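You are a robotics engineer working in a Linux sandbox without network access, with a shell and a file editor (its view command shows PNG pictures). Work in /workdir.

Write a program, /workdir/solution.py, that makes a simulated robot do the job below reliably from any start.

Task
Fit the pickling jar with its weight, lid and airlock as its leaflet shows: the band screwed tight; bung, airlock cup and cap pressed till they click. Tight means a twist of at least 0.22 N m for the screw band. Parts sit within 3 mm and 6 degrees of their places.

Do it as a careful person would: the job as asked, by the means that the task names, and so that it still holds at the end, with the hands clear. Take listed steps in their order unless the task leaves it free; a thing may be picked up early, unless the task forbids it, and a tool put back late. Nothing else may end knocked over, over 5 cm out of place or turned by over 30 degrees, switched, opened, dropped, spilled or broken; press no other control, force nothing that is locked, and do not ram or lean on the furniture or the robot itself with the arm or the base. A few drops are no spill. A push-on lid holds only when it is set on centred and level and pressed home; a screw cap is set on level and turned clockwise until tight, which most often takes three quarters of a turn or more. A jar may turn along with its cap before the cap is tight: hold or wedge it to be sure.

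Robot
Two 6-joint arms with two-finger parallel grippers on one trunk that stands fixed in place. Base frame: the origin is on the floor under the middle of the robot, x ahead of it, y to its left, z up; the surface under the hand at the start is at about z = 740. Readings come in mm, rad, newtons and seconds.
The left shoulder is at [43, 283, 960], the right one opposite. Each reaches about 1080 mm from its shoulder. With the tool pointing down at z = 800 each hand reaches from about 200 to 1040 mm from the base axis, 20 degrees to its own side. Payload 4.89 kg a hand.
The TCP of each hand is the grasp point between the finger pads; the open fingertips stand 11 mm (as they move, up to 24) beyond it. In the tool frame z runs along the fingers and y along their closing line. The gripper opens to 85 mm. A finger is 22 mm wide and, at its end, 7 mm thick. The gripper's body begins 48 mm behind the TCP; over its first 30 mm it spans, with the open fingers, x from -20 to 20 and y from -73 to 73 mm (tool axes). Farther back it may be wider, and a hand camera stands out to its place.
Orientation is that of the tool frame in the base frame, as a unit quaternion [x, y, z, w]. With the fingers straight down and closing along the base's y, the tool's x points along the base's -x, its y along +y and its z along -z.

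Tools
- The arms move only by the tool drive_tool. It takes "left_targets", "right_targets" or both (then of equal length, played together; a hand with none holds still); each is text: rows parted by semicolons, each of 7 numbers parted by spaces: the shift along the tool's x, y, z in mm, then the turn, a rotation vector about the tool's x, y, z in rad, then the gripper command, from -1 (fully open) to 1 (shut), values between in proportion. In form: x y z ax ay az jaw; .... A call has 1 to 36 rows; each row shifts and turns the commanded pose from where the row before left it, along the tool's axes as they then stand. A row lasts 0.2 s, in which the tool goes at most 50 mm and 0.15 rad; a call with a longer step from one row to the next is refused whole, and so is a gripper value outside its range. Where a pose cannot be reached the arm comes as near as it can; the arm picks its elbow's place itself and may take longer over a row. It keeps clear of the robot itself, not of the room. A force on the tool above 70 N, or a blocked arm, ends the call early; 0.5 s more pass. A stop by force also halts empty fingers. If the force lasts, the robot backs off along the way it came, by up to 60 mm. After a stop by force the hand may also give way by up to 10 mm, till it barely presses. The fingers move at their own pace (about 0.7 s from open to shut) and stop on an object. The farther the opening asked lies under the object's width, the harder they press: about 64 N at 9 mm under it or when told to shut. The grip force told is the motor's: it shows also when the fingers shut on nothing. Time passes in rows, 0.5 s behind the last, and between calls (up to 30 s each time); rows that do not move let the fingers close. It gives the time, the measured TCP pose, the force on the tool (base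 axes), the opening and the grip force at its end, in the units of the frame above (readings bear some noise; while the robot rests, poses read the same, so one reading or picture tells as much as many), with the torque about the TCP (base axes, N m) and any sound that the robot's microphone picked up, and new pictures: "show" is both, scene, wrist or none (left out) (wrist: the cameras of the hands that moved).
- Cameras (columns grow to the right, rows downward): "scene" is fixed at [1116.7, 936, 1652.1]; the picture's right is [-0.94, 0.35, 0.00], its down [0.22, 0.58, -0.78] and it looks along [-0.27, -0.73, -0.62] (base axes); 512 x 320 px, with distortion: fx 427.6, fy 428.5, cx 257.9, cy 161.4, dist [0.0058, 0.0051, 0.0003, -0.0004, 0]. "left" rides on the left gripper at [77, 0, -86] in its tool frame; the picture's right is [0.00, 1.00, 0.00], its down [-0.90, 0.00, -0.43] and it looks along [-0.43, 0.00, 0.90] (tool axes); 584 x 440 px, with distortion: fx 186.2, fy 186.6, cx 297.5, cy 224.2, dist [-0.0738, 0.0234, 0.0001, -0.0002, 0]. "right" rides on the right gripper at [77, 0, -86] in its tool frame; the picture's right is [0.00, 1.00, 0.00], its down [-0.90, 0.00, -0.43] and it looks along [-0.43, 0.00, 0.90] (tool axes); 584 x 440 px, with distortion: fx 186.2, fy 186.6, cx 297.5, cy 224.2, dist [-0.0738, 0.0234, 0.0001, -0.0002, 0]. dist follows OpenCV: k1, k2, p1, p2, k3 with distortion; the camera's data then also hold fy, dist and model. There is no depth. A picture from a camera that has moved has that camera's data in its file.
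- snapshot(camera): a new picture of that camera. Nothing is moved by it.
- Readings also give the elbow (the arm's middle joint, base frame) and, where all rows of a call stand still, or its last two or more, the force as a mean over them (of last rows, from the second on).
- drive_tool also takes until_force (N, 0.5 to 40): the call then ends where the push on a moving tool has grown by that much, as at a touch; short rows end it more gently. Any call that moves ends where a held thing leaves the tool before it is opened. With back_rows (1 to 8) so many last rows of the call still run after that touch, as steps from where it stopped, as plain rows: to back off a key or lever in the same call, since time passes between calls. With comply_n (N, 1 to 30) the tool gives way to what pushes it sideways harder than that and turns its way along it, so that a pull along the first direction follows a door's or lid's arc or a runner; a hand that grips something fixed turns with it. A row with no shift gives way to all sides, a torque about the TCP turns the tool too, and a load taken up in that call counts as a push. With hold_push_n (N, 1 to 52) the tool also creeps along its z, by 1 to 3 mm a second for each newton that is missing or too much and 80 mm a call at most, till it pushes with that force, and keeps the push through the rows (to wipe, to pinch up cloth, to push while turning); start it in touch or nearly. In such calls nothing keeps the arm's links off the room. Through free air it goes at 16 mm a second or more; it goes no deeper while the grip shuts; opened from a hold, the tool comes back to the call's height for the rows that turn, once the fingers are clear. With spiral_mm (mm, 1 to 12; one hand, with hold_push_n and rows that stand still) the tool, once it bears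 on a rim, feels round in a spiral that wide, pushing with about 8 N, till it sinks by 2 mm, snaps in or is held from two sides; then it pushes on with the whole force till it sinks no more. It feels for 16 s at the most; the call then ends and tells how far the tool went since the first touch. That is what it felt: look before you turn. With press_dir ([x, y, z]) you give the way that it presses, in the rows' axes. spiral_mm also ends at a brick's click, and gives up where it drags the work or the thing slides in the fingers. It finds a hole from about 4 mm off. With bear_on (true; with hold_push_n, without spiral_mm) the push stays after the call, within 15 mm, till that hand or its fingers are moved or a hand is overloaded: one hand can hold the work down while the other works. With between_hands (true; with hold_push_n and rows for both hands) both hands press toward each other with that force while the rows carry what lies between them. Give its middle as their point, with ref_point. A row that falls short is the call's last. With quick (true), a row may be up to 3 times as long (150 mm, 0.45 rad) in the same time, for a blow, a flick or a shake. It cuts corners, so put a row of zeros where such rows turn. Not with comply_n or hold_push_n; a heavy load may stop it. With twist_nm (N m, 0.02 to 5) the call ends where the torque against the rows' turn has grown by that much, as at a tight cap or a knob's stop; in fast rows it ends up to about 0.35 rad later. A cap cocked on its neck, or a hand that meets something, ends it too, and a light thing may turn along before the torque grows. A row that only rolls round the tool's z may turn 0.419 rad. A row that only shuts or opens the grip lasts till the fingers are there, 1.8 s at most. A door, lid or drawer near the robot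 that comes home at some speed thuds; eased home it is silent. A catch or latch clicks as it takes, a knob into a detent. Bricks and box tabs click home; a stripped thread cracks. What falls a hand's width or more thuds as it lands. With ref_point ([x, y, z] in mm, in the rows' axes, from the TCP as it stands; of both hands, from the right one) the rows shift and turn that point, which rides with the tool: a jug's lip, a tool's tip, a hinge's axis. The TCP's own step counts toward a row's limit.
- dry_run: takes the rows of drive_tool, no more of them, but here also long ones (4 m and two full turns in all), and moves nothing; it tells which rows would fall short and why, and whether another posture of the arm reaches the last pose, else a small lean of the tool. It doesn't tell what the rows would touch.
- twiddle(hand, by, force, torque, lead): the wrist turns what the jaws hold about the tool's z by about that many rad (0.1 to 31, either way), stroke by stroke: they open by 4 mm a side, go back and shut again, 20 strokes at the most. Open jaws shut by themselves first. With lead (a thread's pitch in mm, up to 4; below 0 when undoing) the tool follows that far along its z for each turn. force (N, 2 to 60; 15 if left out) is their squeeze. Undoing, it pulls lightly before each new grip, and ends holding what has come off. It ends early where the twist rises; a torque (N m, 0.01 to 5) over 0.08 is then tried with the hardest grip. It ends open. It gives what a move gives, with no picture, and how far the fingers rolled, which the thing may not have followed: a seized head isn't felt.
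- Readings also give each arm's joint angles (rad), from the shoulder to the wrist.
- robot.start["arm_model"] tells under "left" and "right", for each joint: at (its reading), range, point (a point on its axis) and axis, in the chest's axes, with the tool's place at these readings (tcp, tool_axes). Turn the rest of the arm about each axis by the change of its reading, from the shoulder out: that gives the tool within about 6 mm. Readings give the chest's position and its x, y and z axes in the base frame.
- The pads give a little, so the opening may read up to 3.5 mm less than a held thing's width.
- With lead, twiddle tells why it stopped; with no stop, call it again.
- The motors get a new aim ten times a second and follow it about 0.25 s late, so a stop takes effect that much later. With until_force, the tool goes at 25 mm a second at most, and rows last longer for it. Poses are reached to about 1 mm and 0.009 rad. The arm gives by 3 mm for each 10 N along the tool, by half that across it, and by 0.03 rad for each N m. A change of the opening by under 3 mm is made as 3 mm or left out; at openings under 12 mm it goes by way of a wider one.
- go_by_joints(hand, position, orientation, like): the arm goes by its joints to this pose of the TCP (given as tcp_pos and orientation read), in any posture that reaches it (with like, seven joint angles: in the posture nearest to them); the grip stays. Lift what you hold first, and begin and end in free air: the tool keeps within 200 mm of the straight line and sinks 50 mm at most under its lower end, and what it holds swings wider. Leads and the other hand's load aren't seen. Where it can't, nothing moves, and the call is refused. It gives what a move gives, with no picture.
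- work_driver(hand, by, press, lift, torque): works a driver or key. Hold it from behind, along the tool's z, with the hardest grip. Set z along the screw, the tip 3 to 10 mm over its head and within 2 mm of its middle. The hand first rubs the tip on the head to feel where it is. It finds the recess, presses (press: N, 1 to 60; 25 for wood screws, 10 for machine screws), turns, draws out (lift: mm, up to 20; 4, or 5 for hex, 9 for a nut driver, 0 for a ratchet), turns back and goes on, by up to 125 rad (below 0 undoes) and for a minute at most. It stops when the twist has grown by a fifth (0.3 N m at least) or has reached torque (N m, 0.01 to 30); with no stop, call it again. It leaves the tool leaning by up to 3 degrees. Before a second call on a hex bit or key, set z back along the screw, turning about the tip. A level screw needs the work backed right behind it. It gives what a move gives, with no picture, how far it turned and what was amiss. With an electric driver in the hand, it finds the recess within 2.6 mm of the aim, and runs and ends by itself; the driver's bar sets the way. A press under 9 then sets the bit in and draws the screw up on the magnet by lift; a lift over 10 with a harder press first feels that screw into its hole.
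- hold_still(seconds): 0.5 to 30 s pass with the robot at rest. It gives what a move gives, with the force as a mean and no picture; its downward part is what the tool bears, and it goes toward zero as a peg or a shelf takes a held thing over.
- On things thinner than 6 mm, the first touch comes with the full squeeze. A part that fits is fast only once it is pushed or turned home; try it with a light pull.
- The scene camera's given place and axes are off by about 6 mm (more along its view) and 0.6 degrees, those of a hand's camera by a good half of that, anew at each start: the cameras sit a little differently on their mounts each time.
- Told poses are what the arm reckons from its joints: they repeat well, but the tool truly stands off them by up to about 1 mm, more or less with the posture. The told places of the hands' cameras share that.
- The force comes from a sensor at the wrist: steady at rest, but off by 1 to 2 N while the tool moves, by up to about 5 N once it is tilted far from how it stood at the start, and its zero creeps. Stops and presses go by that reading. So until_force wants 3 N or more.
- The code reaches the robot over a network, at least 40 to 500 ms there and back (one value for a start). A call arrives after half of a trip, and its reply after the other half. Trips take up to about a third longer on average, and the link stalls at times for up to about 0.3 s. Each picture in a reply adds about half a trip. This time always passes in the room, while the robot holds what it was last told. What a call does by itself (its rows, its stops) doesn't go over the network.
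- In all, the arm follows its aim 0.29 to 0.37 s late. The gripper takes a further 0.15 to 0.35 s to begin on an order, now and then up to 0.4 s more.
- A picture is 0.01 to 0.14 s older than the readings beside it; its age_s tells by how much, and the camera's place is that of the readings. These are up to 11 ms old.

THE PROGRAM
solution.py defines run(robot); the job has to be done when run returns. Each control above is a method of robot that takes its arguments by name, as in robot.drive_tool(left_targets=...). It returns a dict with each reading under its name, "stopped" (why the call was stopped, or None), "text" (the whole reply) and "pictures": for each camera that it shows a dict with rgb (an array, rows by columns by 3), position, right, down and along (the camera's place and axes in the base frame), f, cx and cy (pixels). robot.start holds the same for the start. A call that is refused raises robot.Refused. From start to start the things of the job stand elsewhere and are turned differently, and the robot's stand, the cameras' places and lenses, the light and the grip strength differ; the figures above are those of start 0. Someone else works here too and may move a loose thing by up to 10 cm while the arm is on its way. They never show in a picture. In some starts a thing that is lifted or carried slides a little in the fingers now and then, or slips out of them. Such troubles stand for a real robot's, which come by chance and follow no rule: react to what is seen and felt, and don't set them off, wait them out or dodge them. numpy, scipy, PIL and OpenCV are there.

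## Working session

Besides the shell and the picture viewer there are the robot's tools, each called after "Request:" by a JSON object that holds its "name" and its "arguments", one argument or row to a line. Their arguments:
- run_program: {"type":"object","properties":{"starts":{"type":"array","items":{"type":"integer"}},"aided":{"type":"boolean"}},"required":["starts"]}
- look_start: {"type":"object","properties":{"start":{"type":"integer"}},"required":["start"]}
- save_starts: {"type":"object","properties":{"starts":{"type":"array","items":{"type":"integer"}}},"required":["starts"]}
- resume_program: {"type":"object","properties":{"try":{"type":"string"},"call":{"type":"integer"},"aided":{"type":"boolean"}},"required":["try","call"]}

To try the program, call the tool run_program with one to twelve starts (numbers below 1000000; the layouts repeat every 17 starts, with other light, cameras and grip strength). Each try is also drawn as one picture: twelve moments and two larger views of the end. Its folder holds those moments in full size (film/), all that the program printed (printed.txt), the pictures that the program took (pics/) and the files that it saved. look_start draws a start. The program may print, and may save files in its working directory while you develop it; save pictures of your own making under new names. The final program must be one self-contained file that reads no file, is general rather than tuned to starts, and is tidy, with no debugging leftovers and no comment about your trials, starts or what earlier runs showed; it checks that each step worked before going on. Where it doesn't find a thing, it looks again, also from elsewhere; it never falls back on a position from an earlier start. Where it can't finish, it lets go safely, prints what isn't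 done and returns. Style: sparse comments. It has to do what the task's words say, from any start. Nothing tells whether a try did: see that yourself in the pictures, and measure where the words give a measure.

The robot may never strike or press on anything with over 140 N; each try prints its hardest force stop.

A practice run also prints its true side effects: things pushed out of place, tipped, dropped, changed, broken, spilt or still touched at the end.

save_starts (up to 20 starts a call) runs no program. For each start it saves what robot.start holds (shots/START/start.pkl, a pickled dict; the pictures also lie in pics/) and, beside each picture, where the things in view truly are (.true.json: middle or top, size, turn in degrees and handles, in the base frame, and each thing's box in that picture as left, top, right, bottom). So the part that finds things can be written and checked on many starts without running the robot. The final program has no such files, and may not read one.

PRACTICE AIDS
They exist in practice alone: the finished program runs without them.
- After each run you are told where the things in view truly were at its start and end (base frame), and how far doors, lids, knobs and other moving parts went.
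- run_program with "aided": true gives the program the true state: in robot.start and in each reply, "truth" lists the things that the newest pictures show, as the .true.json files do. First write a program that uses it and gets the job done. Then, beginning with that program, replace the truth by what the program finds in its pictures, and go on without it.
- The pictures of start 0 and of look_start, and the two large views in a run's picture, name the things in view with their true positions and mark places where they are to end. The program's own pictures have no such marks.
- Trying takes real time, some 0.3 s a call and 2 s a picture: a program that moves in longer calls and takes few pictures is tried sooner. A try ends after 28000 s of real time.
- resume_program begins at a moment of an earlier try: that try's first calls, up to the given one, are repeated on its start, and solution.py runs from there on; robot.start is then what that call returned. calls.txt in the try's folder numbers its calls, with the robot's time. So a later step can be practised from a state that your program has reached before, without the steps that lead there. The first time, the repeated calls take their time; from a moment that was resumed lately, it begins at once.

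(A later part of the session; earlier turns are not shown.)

```bash
cd /workdir && cat src/c_kin.py src/d_view.py src/e_fit.py
```

```text
class Arm:
    """Kinematics of one arm with its elbow up, for arrays of poses or joints."""

    def __init__(self, side, model, chest):
        at, axis = np.array(model["point"]), np.array(model["axis"])
        self.inward = 1 if side == "right" else -1
        self.base = np.asarray(chest) + at[0]
        across = axis[1]

        def length(a, b):
            return np.linalg.norm(np.cross(b - a, across))

        self.upper, self.fore, self.wrist = length(at[1], at[3]), length(at[3], at[4]), length(at[5], at[6]) / 2 ** 0.5
        self.offset = (at[5] - at[0]) @ across
        self.hand = (np.array(model["tcp"]) - at[5]) @ np.array(model["tool_axes"])[2]
        limits = np.delete(np.array(model["range"]), 2, axis=0)
        self.low = np.maximum(limits[:, 0] + 0.12, [-9, -9, 0.22, -9, 0.3, -9])
        self.high = np.minimum(limits[:, 1] - 0.12, [9, 9, 9, 9, np.pi - 0.3, 9])

    def plane(self, first_joint):
        heading = self.inward * first_joint
        c, s, zero = np.cos(heading), np.sin(heading), np.zeros_like(heading)
        return np.stack([c, s, zero], -1), np.stack([-s, c, zero], -1)

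    def joints(self, poses):
        """Joint angles for the poses, and whether each is within reach."""
        x, z = poses[..., :3, 0], poses[..., :3, 2]
        centre = poses[..., :3, 3] - self.hand * z - self.base
        radius = np.maximum(np.hypot(centre[..., 0], centre[..., 1]), 150)
        q1 = self.inward * (np.arctan2(centre[..., 1], centre[..., 0]) - np.arcsin(self.offset / radius))
        out, across = self.plane(q1)
        link = unit(np.cross(z, across))
        wrist = centre - self.wrist * link
        r, h = (wrist * out).sum(-1), wrist[..., 2]
        bend = (r * r + h * h - self.upper ** 2 - self.fore ** 2) / (2 * self.upper * self.fore)
        q3 = np.arccos(np.clip(bend, -1, 1))
        q2 = np.arctan2(r, h) - np.arctan2(self.fore * np.sin(q3), self.upper + self.fore * np.cos(q3))
        q4 = q2 + q3 + np.arctan2(link[..., 2], (link * out).sum(-1))
        q5 = np.pi / 2 - self.inward * np.arcsin(np.clip((z * across).sum(-1), -1, 1))
        q6 = self.inward * np.arctan2((np.cross(link, -x) * z).sum(-1), (link * -x).sum(-1))
        q = np.stack([q1, q2, q3, q4, q5, q6], -1)
        return q, ((q > self.low) & (q < self.high)).all(-1)

    def chain(self, q):
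        out, across = self.plane(q[..., 0])
        a, b = q[..., 1, None], q[..., 1, None] + q[..., 2, None]
        pitch, swing, roll = q[..., 3, None] - b, q[..., 4, None], self.inward * q[..., 5, None]
        elbow = self.base + self.upper * (np.sin(a) * out + np.cos(a) * UP)
        wrist = elbow + self.fore * (np.sin(b) * out + np.cos(b) * UP)
        link = np.cos(pitch) * out + np.sin(pitch) * UP
        z = np.sin(swing) * np.cross(across, link) + self.inward * np.cos(swing) * across
        x = -np.cos(roll) * link - np.sin(roll) * np.cross(z, link)
        poses = np.zeros(q.shape[:-1] + (4, 4))
        place = wrist + self.offset * across + self.wrist * link + self.hand * z
        poses[..., :3, :] = np.stack([x, np.cross(z, x), z, place], -1)
        poses[..., 3, 3] = 1
        return poses, elbow, wrist, link, self.inward * across

    def poses(self, q):
        return self.chain(q)[0]

    def link_balls(self, q):
        """Centres and radii of balls that cover the arm up to the wrist."""
        _, elbow, wrist, link, inward = self.chain(q)
        balls = [(self.base + t * (elbow - self.base) + 138 * inward, 56) for t in np.arange(0.4, 1, 0.12)]
        balls += [(elbow + d * inward, 62) for d in (150, 95, 40, -10)]
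        balls += [(elbow + t * (wrist - elbow) + 7 * inward, 54 - 12 * t) for t in np.arange(0.12, 1, 0.1)]
        balls += [(wrist + d * inward, 43) for d in (-20, 20, 60, 100)]
        balls += [(wrist + abs(self.offset) * inward + d * link, 43) for d in (-25, 15, 55)]
        return np.stack([c for c, _ in balls], -2), np.array([r for _, r in balls], float)


def gripper_balls(opening):
    """Balls (x, y, z, radius) in the tool frame that cover the gripper and its camera."""
    tip, half = fingertip(opening), opening / 2
    balls = [(0, 0, z, 41) for z in (-270, -235, -200, -165, -130)]
    balls += [(83, 0, -98, 21), (55, 0, -116, 14), (-42, 0, -90, 17), (-42, 0, -110, 17), (0, 0, -70, 24)]
    for s in (-1, 1):
        balls += [(x, s * (half + 3.5), tip - 4, 4) for x in (-7.5, 0, 7.5)]
        balls += [(x, s * (half + 6), tip - z, 6.5) for x in (-5, 5) for z in (12, 23, 34)]
        balls += [(0, s * (half + 14), tip - 48, 16), (0, s * (half / 2 + 33), tip - 66, 20),
                  (0, s * (half / 5 + 46), tip - 90, 21), (0, s * 25, -82, 24)]
    return np.array(balls, float)


class View:
    """One picture with its camera; for a hand's camera also the tool's pose and the convex bodies that it carries."""

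    def __init__(self, picture, mount=np.eye(4), tool=None, bodies=()):
        self.picture, self.rgb = picture, picture["rgb"].astype(np.float32)
        self.told = frame(picture["position"], np.column_stack([picture[k] for k in ("right", "down", "along")]))
        self.pose, self.tool, self.bodies = self.told @ mount, tool, bodies
        self.focal = np.array([picture["f"], picture.get("fy", picture["f"])])
        self.centre = np.array([picture["cx"], picture["cy"]])
        self.dist = np.array(picture.get("dist", np.zeros(5)), float)

    def project(self, points, pose=None):
        pose = self.pose if pose is None else pose
        local = (points - pose[:3, 3]) @ pose[:3, :3]
        x, y = np.moveaxis(np.clip(local[..., :2] / np.maximum(local[..., 2:], 1e-3), -2.2, 2.2), -1, 0)
        (k1, k2, p1, p2, k3), r = self.dist, x * x + y * y
        gain = 1 + r * (k1 + r * (k2 + r * k3))
        bent = [x * gain + 2 * p1 * x * y + p2 * (r + 2 * x * x), y * gain + p1 * (r + 2 * y * y) + 2 * p2 * x * y]
        return np.stack(bent, -1) * self.focal + self.centre

    def rays(self, pixels):
        """Directions through the pixels, in the camera's frame."""
        flat = ((np.asarray(pixels, float) - self.centre) / self.focal).reshape(-1, 1, 2)
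        flat = cv2.undistortPointsIter(flat, np.eye(3), self.dist, None, None, (cv2.TERM_CRITERIA_COUNT, 20, 0))[:, 0]
        return unit(np.column_stack([flat, np.ones(len(flat))]))

    def ground(self, pixels, height):
        """Where the rays through the pixels reach that height."""
        rays = self.rays(pixels) @ self.pose[:3, :3].T
        return self.pose[:3, 3] + rays * ((height - self.pose[2, 3]) / np.minimum(rays[:, 2], -1e-3))[:, None]

    @staticmethod
    def sample(image, pixels):
        flat = np.asarray(pixels, np.float32).reshape(-1, 2)
        padded = np.pad(flat, ((0, -len(flat) % 256), (0, 0))).reshape(-1, 256, 2)
        values = cv2.remap(image, padded, None, cv2.INTER_LINEAR)
        return values.reshape(-1, *image.shape[2:])[:len(flat)].reshape(pixels.shape[:-1] + image.shape[2:])

    def cover(self, *bodies):
        """A mask of what convex bodies, given by their corners, cover."""
        mask = np.zeros(self.rgb.shape[:2], np.uint8)
        for corners in bodies:
            lines = np.linspace(corners[:, None], corners[None], 4).reshape(-1, 3)
            lines = lines[(lines - self.pose[:3, 3]) @ self.pose[:3, 2] > 5]
            if len(lines):
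                cv2.fillConvexPoly(mask, cv2.convexHull(np.round(self.project(lines)).astype(np.int32)), 1)
        return mask

    @cached_property
    def open(self):
        """1 where the gripper does not hide the scene."""
        mask = self.cover(*[carry(self.tool, corners) for corners in self.bodies])
        mask[[0, -1]] = mask[:, [0, -1]] = 1
        return (1 - cv2.dilate(mask, np.ones((5, 5), np.uint8))).astype(np.float32)

    def shows(self, points):
        return self.sample(self.open, self.project(points)) > 0.9

    @cached_property
    def colours(self):
        """Logarithms of red over green, blue over green, and green."""
        return np.log(cv2.GaussianBlur(self.rgb, (0, 0), 0.8) + 8) @ np.array([[1, 0, 0], [-1, -1, 1], [0, 1, 0]], np.float32)

    @cached_property
    def tones(self):
        """Brightness and two colour differences, in which edges are looked for."""
        mix = np.array([[0.33, 0.34, 0.33], [0.9, -0.9, 0], [0.35, 0.35, -0.7]], np.float32)
        return cv2.GaussianBlur(self.rgb @ mix.T, (0, 0), 0.7)

    @cached_property
    def grain(self):
        """The doubled direction of the edge at each pixel, of length near 1 where it is distinct."""
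        gx, gy = (cv2.Sobel(self.tones, -1, *order, scale=1 / 8) for order in ((1, 0), (0, 1)))
        tensor = np.stack([(gx * gx - gy * gy).sum(-1), 2 * (gx * gy).sum(-1), (gx * gx + gy * gy).sum(-1)], -1)
        tensor = cv2.GaussianBlur(tensor, (0, 0), 0.6)
        return tensor[..., :2] / (tensor[..., 2:] + self.faint ** 2) * self.open[..., None]

    @cached_property
    def faint(self):
        """The slope of an edge that only just stands out of the noise."""
        slopes = np.linalg.norm(self.tones[:, 2:] - self.tones[:, :-2], axis=-1) / 2
        return max(2.5 * np.percentile(slopes[self.open[:, 1:-1] > 0], 40), 3.0)

    def nearest_edges(self, pixels, normals, reach):
        """How far along each normal the likeliest edge lies, and how distinct it is."""
        steps = np.arange(-2 * reach - 1.5, 2 * reach + 1.6, 0.5)
        along = np.arange(-1, 2)[:, None, None, None] * normals[:, None, ::-1] * [1, -1]
        lines = self.sample(self.tones, pixels[:, None] + steps[:, None] * normals[:, None] + along).mean(0)
        slope = np.linalg.norm(lines[:, 2:] - lines[:, :-2], axis=-1)
        before, peak, after = slope[:, :-2], slope[:, 1:-1], slope[:, 2:]
        places = steps[2:-2] + 0.25 * (before - after) / np.minimum(before - 2 * peak + after, -1e-6)
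        merit = ((peak > before) & (peak >= after)) * np.sqrt(peak) * np.exp(-0.5 * (steps[2:-2] / reach) ** 2)
        best = np.arange(len(pixels)), merit.argmax(1)
        found = merit[best] > 0
        return places[best] * found, found * peak[best] ** 2 / (peak[best] ** 2 + 2 * self.faint ** 2)


def gripper_hulls(opening):
    """Convex pieces of the gripper, as corners in the tool frame."""
    tip, half = fingertip(opening), opening / 2
    sections = [(11, [(half, tip), (half + 7, tip), (half + 12.5, tip - 8), (half + 14, tip - 38), (half, tip - 38)]),
                (19, [(half + 1, tip - 37), (half + 16, tip - 35), (24, -62), (4, -62)]),
                (14, [(half + 6, tip - 40), (half + 20, tip - 33), (half / 2 + 54, tip - 72), (62, -90), (20, -70)]),
                (37, [(0, -68), (42, -68), (42, -100), (0, -100)]), (19, [(0, -48), (26, -48), (26, -70), (0, -70)])]
    return [np.array([(x, s * y, z) for x in (-depth, depth) for y, z in outline]) for s in (-1, 1) for depth, outline in sections]


def find_mount(views):
    """How a hand's camera truly sits, relative to its told place, from features that several views share."""
    sift, spots = cv2.SIFT_create(900, contrastThreshold=0.015), []
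    for view in views:
        mask = cv2.erode(view.open.astype(np.uint8), np.ones((13, 13), np.uint8))
        points, marks = sift.detectAndCompute(view.rgb.mean(-1).astype(np.uint8), mask)
        spots.append((view.rays([np.array(p.pt) - 0.25 for p in points]), marks))
    pairs = []
    for (a, (rays_a, marks_a)), (b, (rays_b, marks_b)) in combinations(zip(views, spots), 2):
        near = [(m.queryIdx, m.trainIdx) for m, n in cv2.BFMatcher().knnMatch(marks_a, marks_b, k=2) if m.distance < 0.7 * n.distance]
        if len(near) > 10:
            i, j = np.array(near).T
            pairs.append((a.told, b.told, rays_a[i], rays_b[j]))

    def misses(change):
        mount, errors = frame(change[:3], rotation(change[3:] / 500)), []
        for a, b, rays_a, rays_b in pairs:
            a, b = a @ mount, b @ mount
            rays_a, rays_b, base = rays_a @ a[:3, :3].T, rays_b @ b[:3, :3].T, unit(b[:3, 3] - a[:3, 3])
            across_a, across_b = np.cross(rays_a, base), np.cross(rays_b, base)
            errors.append((across_a * rays_b).sum(1) / np.sqrt((across_a ** 2 + across_b ** 2).sum(1) + 1e-3))
        return np.concatenate(errors + [change / 2000]) * views[0].focal[0]

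    change = np.zeros(6)
    for scale in (2, 0.6, 0.25):
        change = optimize.least_squares(misses, change, loss="cauchy", f_scale=scale).x
    return frame(change[:3], rotation(change[3:] / 500))
def visible_edges(part, pose, view, others=(), spacing=2.5):
    """Points on the edges of a part that a view shows, in the part's frame, with their pixels and normals."""
    eye = carry(np.linalg.inv(pose), view.pose[:3, 3])
    step = spacing * np.linalg.norm(eye) / view.focal[0]
    heading, lines = np.arctan2(eye[1], eye[0]), []
    for r, z in part.rims:
        count = max(int(2 * np.pi * r / step), 6)
        turn = heading + np.arange(count) * 2 * np.pi / count
        lines.append([(r + 0 * turn, turn + ahead, z + 0 * turn) for ahead in (0, 0.02)])
    for (r0, z0), (r1, z1) in part.flanks:
        grazing = (r0 + (r1 - r0) * (eye[2] - z0) / (z1 - z0)) / max(np.hypot(*eye[:2]), 1e-3)
        count = int((z1 - z0) * np.hypot(*unit(eye)[:2]) / step)
        if abs(grazing) < 1 and count:
            share = np.tile((np.arange(count) + 0.5) / count, 2)
            turn = heading + np.repeat([-1, 1], count) * np.arccos(grazing)
            lines.append([(r0 + (r1 - r0) * s, turn, z0 + (z1 - z0) * s) for s in (share, share + 0.02)])
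    r, turn, z = np.moveaxis(np.concatenate(lines, -1), 1, 0)
    points, ahead = np.stack([r * np.cos(turn), r * np.sin(turn), z], -1)
    pixels = view.project(carry(pose, points))
    normals = unit(view.project(carry(pose, ahead)) - pixels)[:, ::-1] * [1, -1]
    sight = points[:, None] + unit(eye - points)[:, None] * np.arange(1, 75, 1.5)[:, None]
    seen = (view.sample(view.open, pixels) > 0.9) & (part.distance(sight).min(1) > -0.45)
    for other in others:
        if not other.clear:
            seen &= other.distance(carry(np.linalg.inv(other.pose) @ pose, 2 * sight - points[:, None] - 0.5)).min(1) > -0.3
    return points[seen], pixels[seen], normals[seen]


def freedom(shift, turn=(0, 0, 0), axes=np.eye(3)):
    """How far a part may be from its supposed pose: along and about the axes."""
    return np.kron(np.eye(2), axes) * np.concatenate([shift, turn])


def match_edges(part, pose, view, others, reach):
    """A function of the poses of part and camera that tells by how many pixels the part's edges miss those in the view."""
    points, pixels, normals = visible_edges(part, pose, view, others)
    if not len(points):
        return lambda pose, camera=None: np.zeros(0)
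    offsets, weights = view.nearest_edges(pixels, normals, reach)

    def misses(pose, camera=None):
        error = ((view.project(carry(pose, points), camera) - pixels) * normals).sum(1) - offsets
        return np.sign(error) * np.sqrt(weights * np.log1p((error / (0.45 * reach)) ** 2))

    return misses


def fit_edges(part, pose, views, slack, others=(), reaches=(2.5, 1.6, 1.1, 0.9)):
    """The pose near the given one at which the part's edges lie best on those in the views."""
    pivot = carry(pose, UP * part.height / 2)

    def moved(change):
        shift, turn = np.split(slack @ change, 2)
        return frame(pivot + shift, rotation(turn)) @ shifted(pose, -pivot)

    change = np.zeros(6)
    for reach in reaches:
        matches = [match_edges(part, moved(change), view, others, reach) for view in views]
        change = optimize.least_squares(lambda c: np.concatenate([c] + [m(moved(c)) for m in matches]), change, max_nfev=8, x_scale="jac").x
    return moved(change)


def edge_scores(part, pose, views, shifts, others=()):
    """For each shift of the part, how well its edges agree with the views, from about 0 to 1."""
    total, count = np.zeros(len(shifts)), 0
    for view in views:
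        points, _, normals = visible_edges(part, pose, view, others)
        if len(points):
            doubled = np.column_stack([normals[:, 0] ** 2 - normals[:, 1] ** 2, 2 * normals[:, 0] * normals[:, 1]])
            total += (view.sample(view.grain, view.project(carry(pose, points) + shifts[:, None])) * doubled).sum((1, 2))
            count += len(points)
    return total / max(count, 20)


def agreement(part, pose, views, others=()):
    """How well a part at that pose explains the views, by its edges and its colour."""
    score = edge_scores(part, pose, views, np.zeros((1, 3)), others)[0]
    pixels = np.vstack([view.colours[view.cover(carry(pose, part.skin())) * view.open > 0] for view in views])
    if part.colour and len(pixels):
        mismatch = np.percentile(np.linalg.norm((pixels - part.colour) * [1.5, 1, 0], axis=1), 25)
        score -= max(mismatch - (0.4 if part.clear else 0.17), 0)
    return score


def match_resting(part, poses, views, shifts, others):
    """Tries each pose at all shifts and fits the likeliest; returns the best score and pose, upright if nearly so."""
    scores = np.array([edge_scores(part, pose, views, shifts, others) for pose in poses])
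    fits = []
    for i in np.argsort(-scores.max(1))[:4]:
        if scores[i].max() > 0.7 * scores.max() or not fits:
            pose = shifted(poses[i], shifts[scores[i].argmax()])
            pose = fit_edges(part, pose, views, freedom((2, 2, 1), (0.03, 0.03, 0.1)), others)
            if angle_between(pose[:3, 2], UP) < 0.09:
                pose = frame(carry(pose, UP * part.centre) - UP * part.centre)
                pose = fit_edges(part, pose, views, freedom((1, 1, 0.5)), others, (1.1, 0.9))
            fits.append((agreement(part, pose, views, others), pose))
    return max(fits, key=lambda fit: fit[0])


def match_level(part, pose, views, others, reach):
    """The best score and pose of a part that may have moved sideways."""
    shifts = lattice((int(reach / 1.5),) * 2 + (0,), 1.5)
    pose = shifted(pose, shifts[edge_scores(part, pose, views, shifts, others).argmax()])
    pose = fit_edges(part, pose, views, freedom((1, 1, 0)), others, (1.6, 1.1, 0.9))
    return agreement(part, pose, views, others), pose


def drift(part, hold, before, after):
    """By how many pixels the edges of a held part have moved between two views."""
    _, pixels, normals = visible_edges(part, before.tool @ hold, before, spacing=1.5)
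    offsets, weights = before.nearest_edges(pixels, normals, 1.2)
    offsets, found = after.nearest_edges(pixels + offsets[:, None] * normals, normals, 2.5)
    weights = weights * (weights > 0.5) * found * normals[:, 1] ** 2
    return np.percentile(abs(offsets), 50, weights=weights + 1e-6, method="inverted_cdf")


def match_held(part, hold, view):
    """Where a part that has slid now sits in the tool frame; a slide along the fingers is the likeliest."""
    axes, pads = view.tool[:3, :3], carry(view.tool, 15 * UP)
    fits = []
    for across, turns, doubt in ((0, [0], 0), (6, np.arange(-3, 4) * 0.07, 0.05)):
        poses = [frame(pads, rotation(axes[:, 1] * turn)) @ shifted(view.tool @ hold, -pads) for turn in turns]
        shifts = lattice((across, 0, 9), 1.2) @ axes.T
        scores = np.array([edge_scores(part, pose, [view], shifts) - 0.1 * abs(turn) for pose, turn in zip(poses, turns)])
        i, j = np.unravel_index((scores - 0.003 * np.linalg.norm(shifts, axis=1)).argmax(), scores.shape)
        slack = freedom((across / 6, 0, 1), (0, across / 300, 0), axes)
        pose = fit_edges(part, shifted(poses[i], shifts[j]), [view], slack, (), (1.6, 1.1, 0.9))
        fits.append((agreement(part, pose, [view]) - doubt, np.linalg.inv(view.tool) @ pose))
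    return max(fits, key=lambda fit: fit[0])
```

```bash
cd /workdir && cat src/e_table.py src/f_hand.py
```

```text
class Table:
    """What stands on the table, as far as it has been seen."""

    LEAFLET = np.array([(96.5, 0), (-37, 265), (-96.5, 0)])
    LEAFLET_WIDTH = 420
    STEP = 3
    GRID = np.stack(np.meshgrid(np.arange(450, 1200, STEP), np.arange(-690, 691, STEP), [0.0], indexing="ij"), -1)[:, :, 0]

    def __init__(self):
        self.parts, self.sockets = make_parts(), make_sockets()
        self.jar = self.parts[0]
        self.stack = [self.jar]
        self.leaflet = self.relief = None
        self.heaps = np.zeros((0, 3))

    def others(self, but):
        return [thing for thing in self.parts + self.sockets if thing.pose is not None and thing is not but]

    def leaflet_distance(self, points):
        local = carry(np.linalg.inv(self.leaflet), points)
        front, top, back = self.LEAFLET
        faces = [(local[..., ::2] - a) @ unit([(b - a)[1], (a - b)[0]]) for a, b in ((front, top), (top, back))]
        beside = np.maximum(abs(local[..., 1]) - self.LEAFLET_WIDTH / 2, 0)
        return np.hypot(beside, np.maximum(np.max(faces + [local[..., 2] - top[1]], 0), 0))

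    def distance(self, points, but=None):
        """How far each point is from the nearest thing."""
        distance = self.leaflet_distance(points) - 5
        for thing in self.others(but):
            distance = np.minimum(distance, thing.distance(carry(np.linalg.inv(thing.pose), points)))
        if len(self.heaps):
            distance = np.minimum(distance, cKDTree(self.heaps).query(points, distance_upper_bound=80)[0])
        return distance

    def find_leaflet(self, views):
        """Places the sheet so that it is white just inside its border and not just outside."""
        front, top, _ = np.insert(self.LEAFLET, 1, 0, axis=1)
        length, side = np.linalg.norm(top - front), self.LEAFLET_WIDTH / 2
        papers = [np.exp(-(view.colours[..., :2] ** 2).sum(-1) / 0.04) * (view.colours[..., 2] > 4.3) * view.open for view in views]
        best = np.array([520.0, 0, 0])
        for step, counts in ((16, (13, 20, 6)), (6, (4, 4, 4)), (2, (4, 4, 4))):
            tries = best + lattice(counts, (step, step, step / 250))
            turns, scores = Rotation.from_rotvec(tries[:, 2:] * UP).as_matrix(), 0
            for sign in (1, -1):
                margin = sign * (step + 6)
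                border = [(s * (side - margin), t * length) for s in (-1, 1) for t in np.linspace(0.05, 0.95, 7)]
                border += [(s * side, t) for s in np.linspace(-0.95, 0.95, 8) for t in (margin, length - margin)]
                points = [front + [0, y, 0] + t * (top - front) / length for y, t in border]
                points = np.array(points + [(x, s * (side - margin), 0) for s in (-1, 1) for x in np.linspace(-70, 80, 12)])
                points = points @ turns.transpose(0, 2, 1) + (tries * [1, 1, 0] + TABLE * UP)[:, None]
                scores += sign * sum(view.sample(paper, view.project(points)).mean(1) for view, paper in zip(views, papers))
            best = tries[scores.argmax()]
        if scores.max() > 0.05 * len(views):
            self.leaflet = frame((*best[:2], TABLE), rotation(best[2] * UP))

    @staticmethod
    def agreed(views, images, points, share=0.5):
        """A quantile of what the images show at the points, over the views that show them from near by."""
        values = np.array([view.sample(image, view.project(points)) for view, image in zip(views, images)])
        ranges = np.array([np.where(view.shows(points), np.linalg.norm(points - view.pose[:3, 3], axis=-1), np.inf) for view in views])
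        values[~(ranges < ranges.min(0) + 200)] = np.inf
        values.sort(0)
        picks = (share * np.isfinite(values).sum(0)).astype(int)
        return np.nan_to_num(np.take_along_axis(values, picks[None], 0)[0], posinf=0)

    def overhead(self, views):
        """The colours just over the table as from straight above, and how they differ from the wood round them."""
        points = self.GRID + (TABLE + 18) * UP
        colours = self.agreed(views, [view.colours for view in views], points)
        wood = np.median(colours[(abs(points[..., :2] - [830, 0]) < [150, 400]).all(-1) & (colours[..., 2] > 0)], 0)
        colours[(self.leaflet_distance(points) < 3) | (colours[..., 2] == 0)] = wood
        around = cv2.resize(ndimage.median_filter(colours[::5, ::5], (11, 11, 1)), colours.shape[1::-1])
        return colours - around * UP, colours - around

    def map_obstacles(self, views):
        """Notes low ridges, such as the trays' rims, and coloured heaps that are none of the parts."""
        edges = [cv2.dilate(np.linalg.norm(view.grain, axis=-1), np.ones((2, 2))) for view in views]
        self.relief = np.max([self.agreed(views, edges, self.GRID + z * UP, 0.3) for z in (TABLE + 10, TABLE + 22)], 0)
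        points = self.GRID[::4, ::4, None] + np.arange(TABLE + 12, TABLE + 135, 12)[:, None] * UP
        tints = [abs(view.colours @ np.array([0.89, 0.46, 0], np.float32)) for view in views]
        self.heaps = np.zeros((0, 3))
        labels = ndimage.label((self.agreed(views, tints, points, 0.1) > 0.15) & (self.distance(points) > 14))[0]
        footprints = np.bincount(labels[..., 0].ravel())
        self.heaps = points[np.isin(labels, np.nonzero(footprints[1:] > 30)[0] + 1)]

    def likely_spots(self, part, overhead):
        """Places where a patch of the part's size and colour stands out, with the colour's mismatch."""
        blur = np.array([1, 1, 0]) * min(part.radius, 36) / 2.2 / self.STEP
        colours, contrast = (ndimage.gaussian_filter(m, blur) for m in overhead)
        mismatch = np.linalg.norm((colours - part.colour) * [1.5, 1, 0.5], axis=-1)
        merit = np.minimum(np.linalg.norm(contrast * [1, 1, 0.5], axis=-1), 0.25) - mismatch
        merit -= 0.0015 * np.maximum(abs(self.GRID[..., :2] - [800, 0]) - [230, 430], 0).sum(-1)
        peaks = merit == ndimage.maximum_filter(merit, 7)
        spots = self.GRID[peaks] + (TABLE + 3) * UP
        free = self.distance(spots + 14 * UP, part) > 5
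        for other in self.others(part):
            free &= np.linalg.norm((spots - other.middle)[:, :2], axis=1) > other.radius * (other.tilt < 0.4)
        return [(spots[i], mismatch[peaks][i]) for i in np.argsort(-merit[peaks]) if free[i]][:8]

    def find(self, part, views, overhead):
        """Looks for a part all over the table."""
        shifts = np.vstack([lattice([int(2.5 + part.radius / 5)] * 2 + [0], 2.4) + z * UP for z in (-3, 3)])
        best = (0.36, None)
        for spot, mismatch in self.likely_spots(part, overhead):
            if best[0] < 0.6 - mismatch / 2:
                around = spot + lattice((1, 1, 1), 15 + part.radius / 2) + part.centre * UP
                near = sorted(views, key=lambda v: np.linalg.norm(v.pose[:3, 3] - spot) - 500 * v.shows(around).mean())[:4]
                score, pose = match_resting(part, [shifted(pose, spot) for pose in part.rests], near, shifts, self.others(part))
                best = max(best, (score - mismatch / 2, pose), key=lambda fit: fit[0])
        if best[1] is not None:
            self.place(part, best[1])

    def take_stock(self, views):
        """Finds the jar and the loose parts anew, the most distinct first; what is not found has no pose."""
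        for thing in self.parts + self.sockets:
            thing.pose = None
        overhead, named = self.overhead(views), {part.name: part for part in self.parts}
        for part in map(named.get, ("jar", "bell", "bung", "cap", "follower", "lid", "weight", "band", "cup")):
            if part is self.jar or part not in self.stack:
                self.find(part, views, overhead)
        self.map_obstacles(views)

    def place(self, part, pose):
        """Notes a part's pose; what is fitted moves with the jar, and what is low rests on the table or a tray."""
        if part in self.stack:
            for fitted in self.stack:
                fitted.pose = frame((*carry(pose, UP * part.height)[:2], fitted.seat))
        else:
            gaps = np.array([TABLE, TRAY_FLOOR]) - carry(pose, part.skin(36))[:, 2].min()
            part.pose = shifted(pose, UP * (gaps * (abs(gaps) < 3)).sum())

    def measure(self, part, views):
        """Corrects a part's pose from close views; tells whether it is there."""
        centre, others, least = carry(part.pose, UP * part.centre), self.others(part), part.least
        if part in self.stack:
            score, pose = match_level(part, part.pose, views, others, 12)
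        elif centre[2] < TABLE + 70:
            poses = [part.pose] + [shifted(pose, (*centre[:2], TABLE + 3)) for pose in part.rests]
            score, pose = match_resting(part, poses, views, lattice((6, 6, 1), (2, 2, 3)), others)
        elif part.seat + part.height < self.jar.top[2]:
            score, pose = match_level(part, frame((*centre[:2], part.seat)), views, others, 6)
            least = 0.28
        else:
            score, pose = match_resting(part, [frame(centre - UP * part.centre)], views, lattice((5, 5, 4), 2), others)
        if score > least:
            self.place(part, pose)
        return score > least

    def confirm(self, part, view):
        """Tells whether one more view shows the part where it is thought to be."""
        score, pose = match_level(part, part.pose, [view], self.others(part), 7.5)
        return score > 0.35 and np.linalg.norm(pose - part.pose) < 3.5

    def find_sockets(self, part, views):
        """Notes the tray's sockets near a part, where they may be in the fingers' way."""
        spot = frame((*part.middle[:2], TRAY_FLOOR))
        for socket in self.sockets:
            socket.pose = None
        for socket in self.sockets:
            shifts = lattice((32, 32, 0), 1.6)
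            shifts = shifts[self.distance(spot[:3, 3] + shifts + socket.height * UP) > socket.radius - 3]
            if len(shifts):
                score, pose = match_resting(socket, [spot], views, shifts, ())
                socket.pose = pose if score > 0.5 else None

    def cells(self, points):
        cells = np.round((points[..., :2] - self.GRID[0, 0, :2]) / self.STEP).astype(int)
        return tuple(np.moveaxis(np.clip(cells, 0, np.subtract(self.GRID.shape[:2], 1)), -1, 0))

    def clutter(self, centres, radii):
        """How likely it is that the lowest of some balls come down on a ridge."""
        low = np.interp(centres[..., 2] - radii, (TABLE + 13, TABLE + 16, TABLE + 30), (1, 0.3, 0))
        return (low * np.maximum(self.relief[self.cells(centres)] - 0.4, 0)).max(-1)

    def note_bump(self, point):
        self.relief += 2 * (np.linalg.norm((self.GRID - point)[..., :2], axis=-1) < 7)

    def bare_spot(self, part):
        """A clear and even place on the table, not far from the jar."""
        spots = lattice((12, 30, 0), 10) + [740, 0, TABLE]
        room = np.min([self.distance(spots + z * UP, part) for z in (15, 70)], 0)
        cost = np.maximum(95 - room, 0) + 0.05 * np.linalg.norm(spots - self.jar.pose[:3, 3], axis=1)
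        cost += 600 * ndimage.uniform_filter(1.0 * (self.relief > 0.7), 90 // self.STEP)[self.cells(spots)]
        return spots[(cost + 0.03 * np.linalg.norm(spots - part.middle, axis=1)).argmin()]
class Hand:
    """One arm with its gripper and camera."""

    MARGIN = 18

    def __init__(self, job, side):
        self.job, self.side = job, side
        self.sign = 1 if side == "left" else -1
        self.arm = Arm(side, job.reading["arm_model"][side], job.reading["chest position"])
        self.opening = FULL_OPENING
        self.load = self.grip = self.hold = self.sight = self.other = None
        self.mount = np.eye(4)
        self.tare()

    def read(self, name):
        return np.array(self.job.reading[f"{self.side}_{name}"], float)

    @property
    def pose(self):
        return frame(self.read("tcp_pos"), Rotation.from_quat(self.read("orientation")).as_matrix())

    @property
    def joints(self):
        return np.delete(self.read("joint angles"), 2)

    @property
    def force(self):
        return self.read("wrist_force") - self.zero[0]

    @property
    def torque(self):
        return self.read("torque") - self.zero[1]

    def tare(self):
        self.zero = self.read("wrist_force"), self.read("torque")

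    def look(self, at_load=False):
        picture = self.job.robot.snapshot(camera=self.side)["pictures"][self.side]
        load = [carry(self.hold, self.load.skin())] if self.load and not at_load else []
        return View(picture, self.mount, self.pose, gripper_hulls(self.read("grip_width")) + load)

    def send(self, rows, **options):
        """Plays the rows and tells whether they were stopped."""
        jaw = np.clip(1 - (self.opening + 0.5) / 43, -1, 1)
        for first in range(0, len(rows), 36):
            text = ";".join(" ".join(f"{v:.5f}" for v in (*row, jaw)) for row in rows[first:first + 36])
            reply = self.job.reading = self.job.robot.drive_tool(**{f"{self.side}_targets": text}, **options)
            self.job.heard += str(reply.get("heard", ""))
            if self.load and "held thing" in (reply["stopped"] or ""):
                part, self.load = self.load, None
                part.pose = self.pose @ self.hold
                raise Lost(f"the {part.name} left the fingers")
            if reply["stopped"]:
                return True
        return False

    def follow(self, poses, pace=40, **options):
        """Goes through the poses in straight lines, at most pace mm a row."""
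        rows, here = [], self.pose
        for pose in poses:
            shift, turn = pose[:3, 3] - here[:3, 3], rotation_vector(here[:3, :3].T @ pose[:3, :3])
            count = int(max(np.linalg.norm(shift) / pace, np.linalg.norm(turn) / 0.145)) + 1
            rows += [(*(shift / count @ here[:3, :3] @ rotation(turn * i / count)), *(turn / count)) for i in range(count)]
            here = pose
        return self.send(rows, **options)

    def move(self, *poses, pace=40):
        stopped = self.follow(poses, pace)
        if stopped or np.linalg.norm(self.pose[:3, 3] - poses[-1][:3, 3]) > 12:
            raise Trouble(f"the {self.side} arm was held up")

    def shift(self, by, pace=40, **options):
        return self.follow([shifted(self.pose, by)], pace, **options)

    def settle(self, pose, pace=40):
        """Goes to the pose and trims what is left of the error."""
        for _ in range(4):
            self.move(pose, pace=pace)
            if np.linalg.norm((self.pose - pose)[:2, 3]) < 0.4:
                break

    def bear(self, force):
        """Moves up or down until the hand presses with that force."""
        floor = self.pose[2, 3] - 4
        for _ in range(5):
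            missing = force - self.force[2]
            if abs(missing) < 1.5 + force / 10 or (missing > 0 and self.pose[2, 3] < floor):
                break
            self.shift(-0.48 * missing * UP, 3)

    def set_opening(self, opening):
        self.opening = min(opening, FULL_OPENING)
        self.send([np.zeros(6)])

    def balls(self, poses, opening, points=()):
        """Centres and radii of balls that cover the arm, the gripper and points in the tool frame."""
        balls = np.vstack([gripper_balls(opening), np.pad(np.reshape(points, (-1, 3)), ((0, 0), (0, 1)))])
        centres = np.einsum("...ij,nj->...ni", poses[..., :3, :3], balls[:, :3]) + poses[..., None, :3, 3]
        links, link_radii = self.arm.link_balls(self.arm.joints(poses)[0])
        return np.concatenate([centres, links], -2), np.concatenate([balls[:, 3], link_radii + 6])

    def room(self, poses):
        """The clearance of arm and load at each pose."""
        centres, radii = self.balls(poses, self.opening, carry(self.hold, self.load.skin()) if self.load else ())
        distances = [self.job.table.distance(centres, self.load), self.other.distance(centres), centres[..., 2] - TABLE - 15]
        return (np.min(distances, 0) - radii).min(-1)

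    def lowest(self, poses):
        """The height of the lowest point of fingers and load at each pose."""
        centres, radii = self.balls(poses, self.opening, carry(self.hold, self.load.skin()) if self.load else ())
        return (centres[..., 2] - radii).min(-1)

    def can_stand(self, poses):
        return self.arm.joints(poses)[1] & (self.room(poses) > 14)

    def distance(self, points):
        """How far each point is from this arm, with a wide berth."""
        body = carry(self.pose, [(0, 0, z) for z in range(-270, 1, 45)] + [CAMERA[:3, 3]])
        return cKDTree(np.vstack([self.arm.link_balls(self.joints)[0], body])).query(points, distance_upper_bound=200)[0] - 85

    def waypoints(self, pose):
        """Reachable joint angles at and over a pose."""
        inward = unit((self.arm.base - pose[:3, 3]) * [1, 1, 0])
        shifts = [np.zeros(3), -40 * pose[:3, 2], -90 * pose[:3, 2] + 40 * UP]
        shifts += [up * UP + back * inward for up in (35, 80, 140, 210, 290) for back in (0, up / 2)]
        q, reachable = self.arm.joints(np.array([shifted(pose, s) for s in shifts]))
        return [q[0]] + list(q[1:][reachable[1:]])

    def route(self, goal):
        """The shortest clear way to the goal over a few waypoints, as poses."""
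        first, last = self.waypoints(self.pose), self.waypoints(goal)
        high = self.arm.joints(np.array([frame((x, self.sign * 280, 1130), DOWN) for x in (600, 780)]))[0]
        nodes = np.array(first + last + list(high))
        places = self.arm.poses(nodes)[:, :3, 3]
        a, b = 0, len(first)
        ends = np.clip(self.room(np.array([self.pose, goal])), -3, 8) - 2

        def length(i, j):
            return max(np.linalg.norm(places[i] - places[j]), 260 * abs(nodes[i] - nodes[j]).max())

        def stretch(i, j, step):
            return self.arm.poses(np.linspace(nodes[i], nodes[j], int(length(i, j) / step) + 2))

        @cache
        def clear(i, j):
            poses = stretch(i, j, 12)
            wanted = [end + 0.15 * np.linalg.norm(poses[:, :3, 3] - places[k], axis=1) for end, k in zip(ends, (a, b))]
            return (self.room(poses) >= np.minimum(np.min(wanted, 0), self.MARGIN)).all()

        ways = [list(dict.fromkeys([a, i, *via, j, b])) for i in range(b) for j in range(b, b + len(last))
                for via in ([], [len(nodes) - 2], [len(nodes) - 1])]
        for way in sorted(ways, key=lambda way: sum(length(*pair) + 5 for pair in pairwise(way))):
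            if all(clear(*pair) for pair in pairwise(way)):
                return [pose for pair in pairwise(way) for pose in stretch(*pair, 33)][1:]
        raise Trouble(f"no clear way for the {self.side} arm")

    def travel(self, goal):
        self.move(*self.route(goal), pace=48)

    def park(self):
        rest = frame((520, self.sign * 520, 1090), DOWN)
        if np.linalg.norm(self.pose - rest) > 10:
            self.travel(rest)
```

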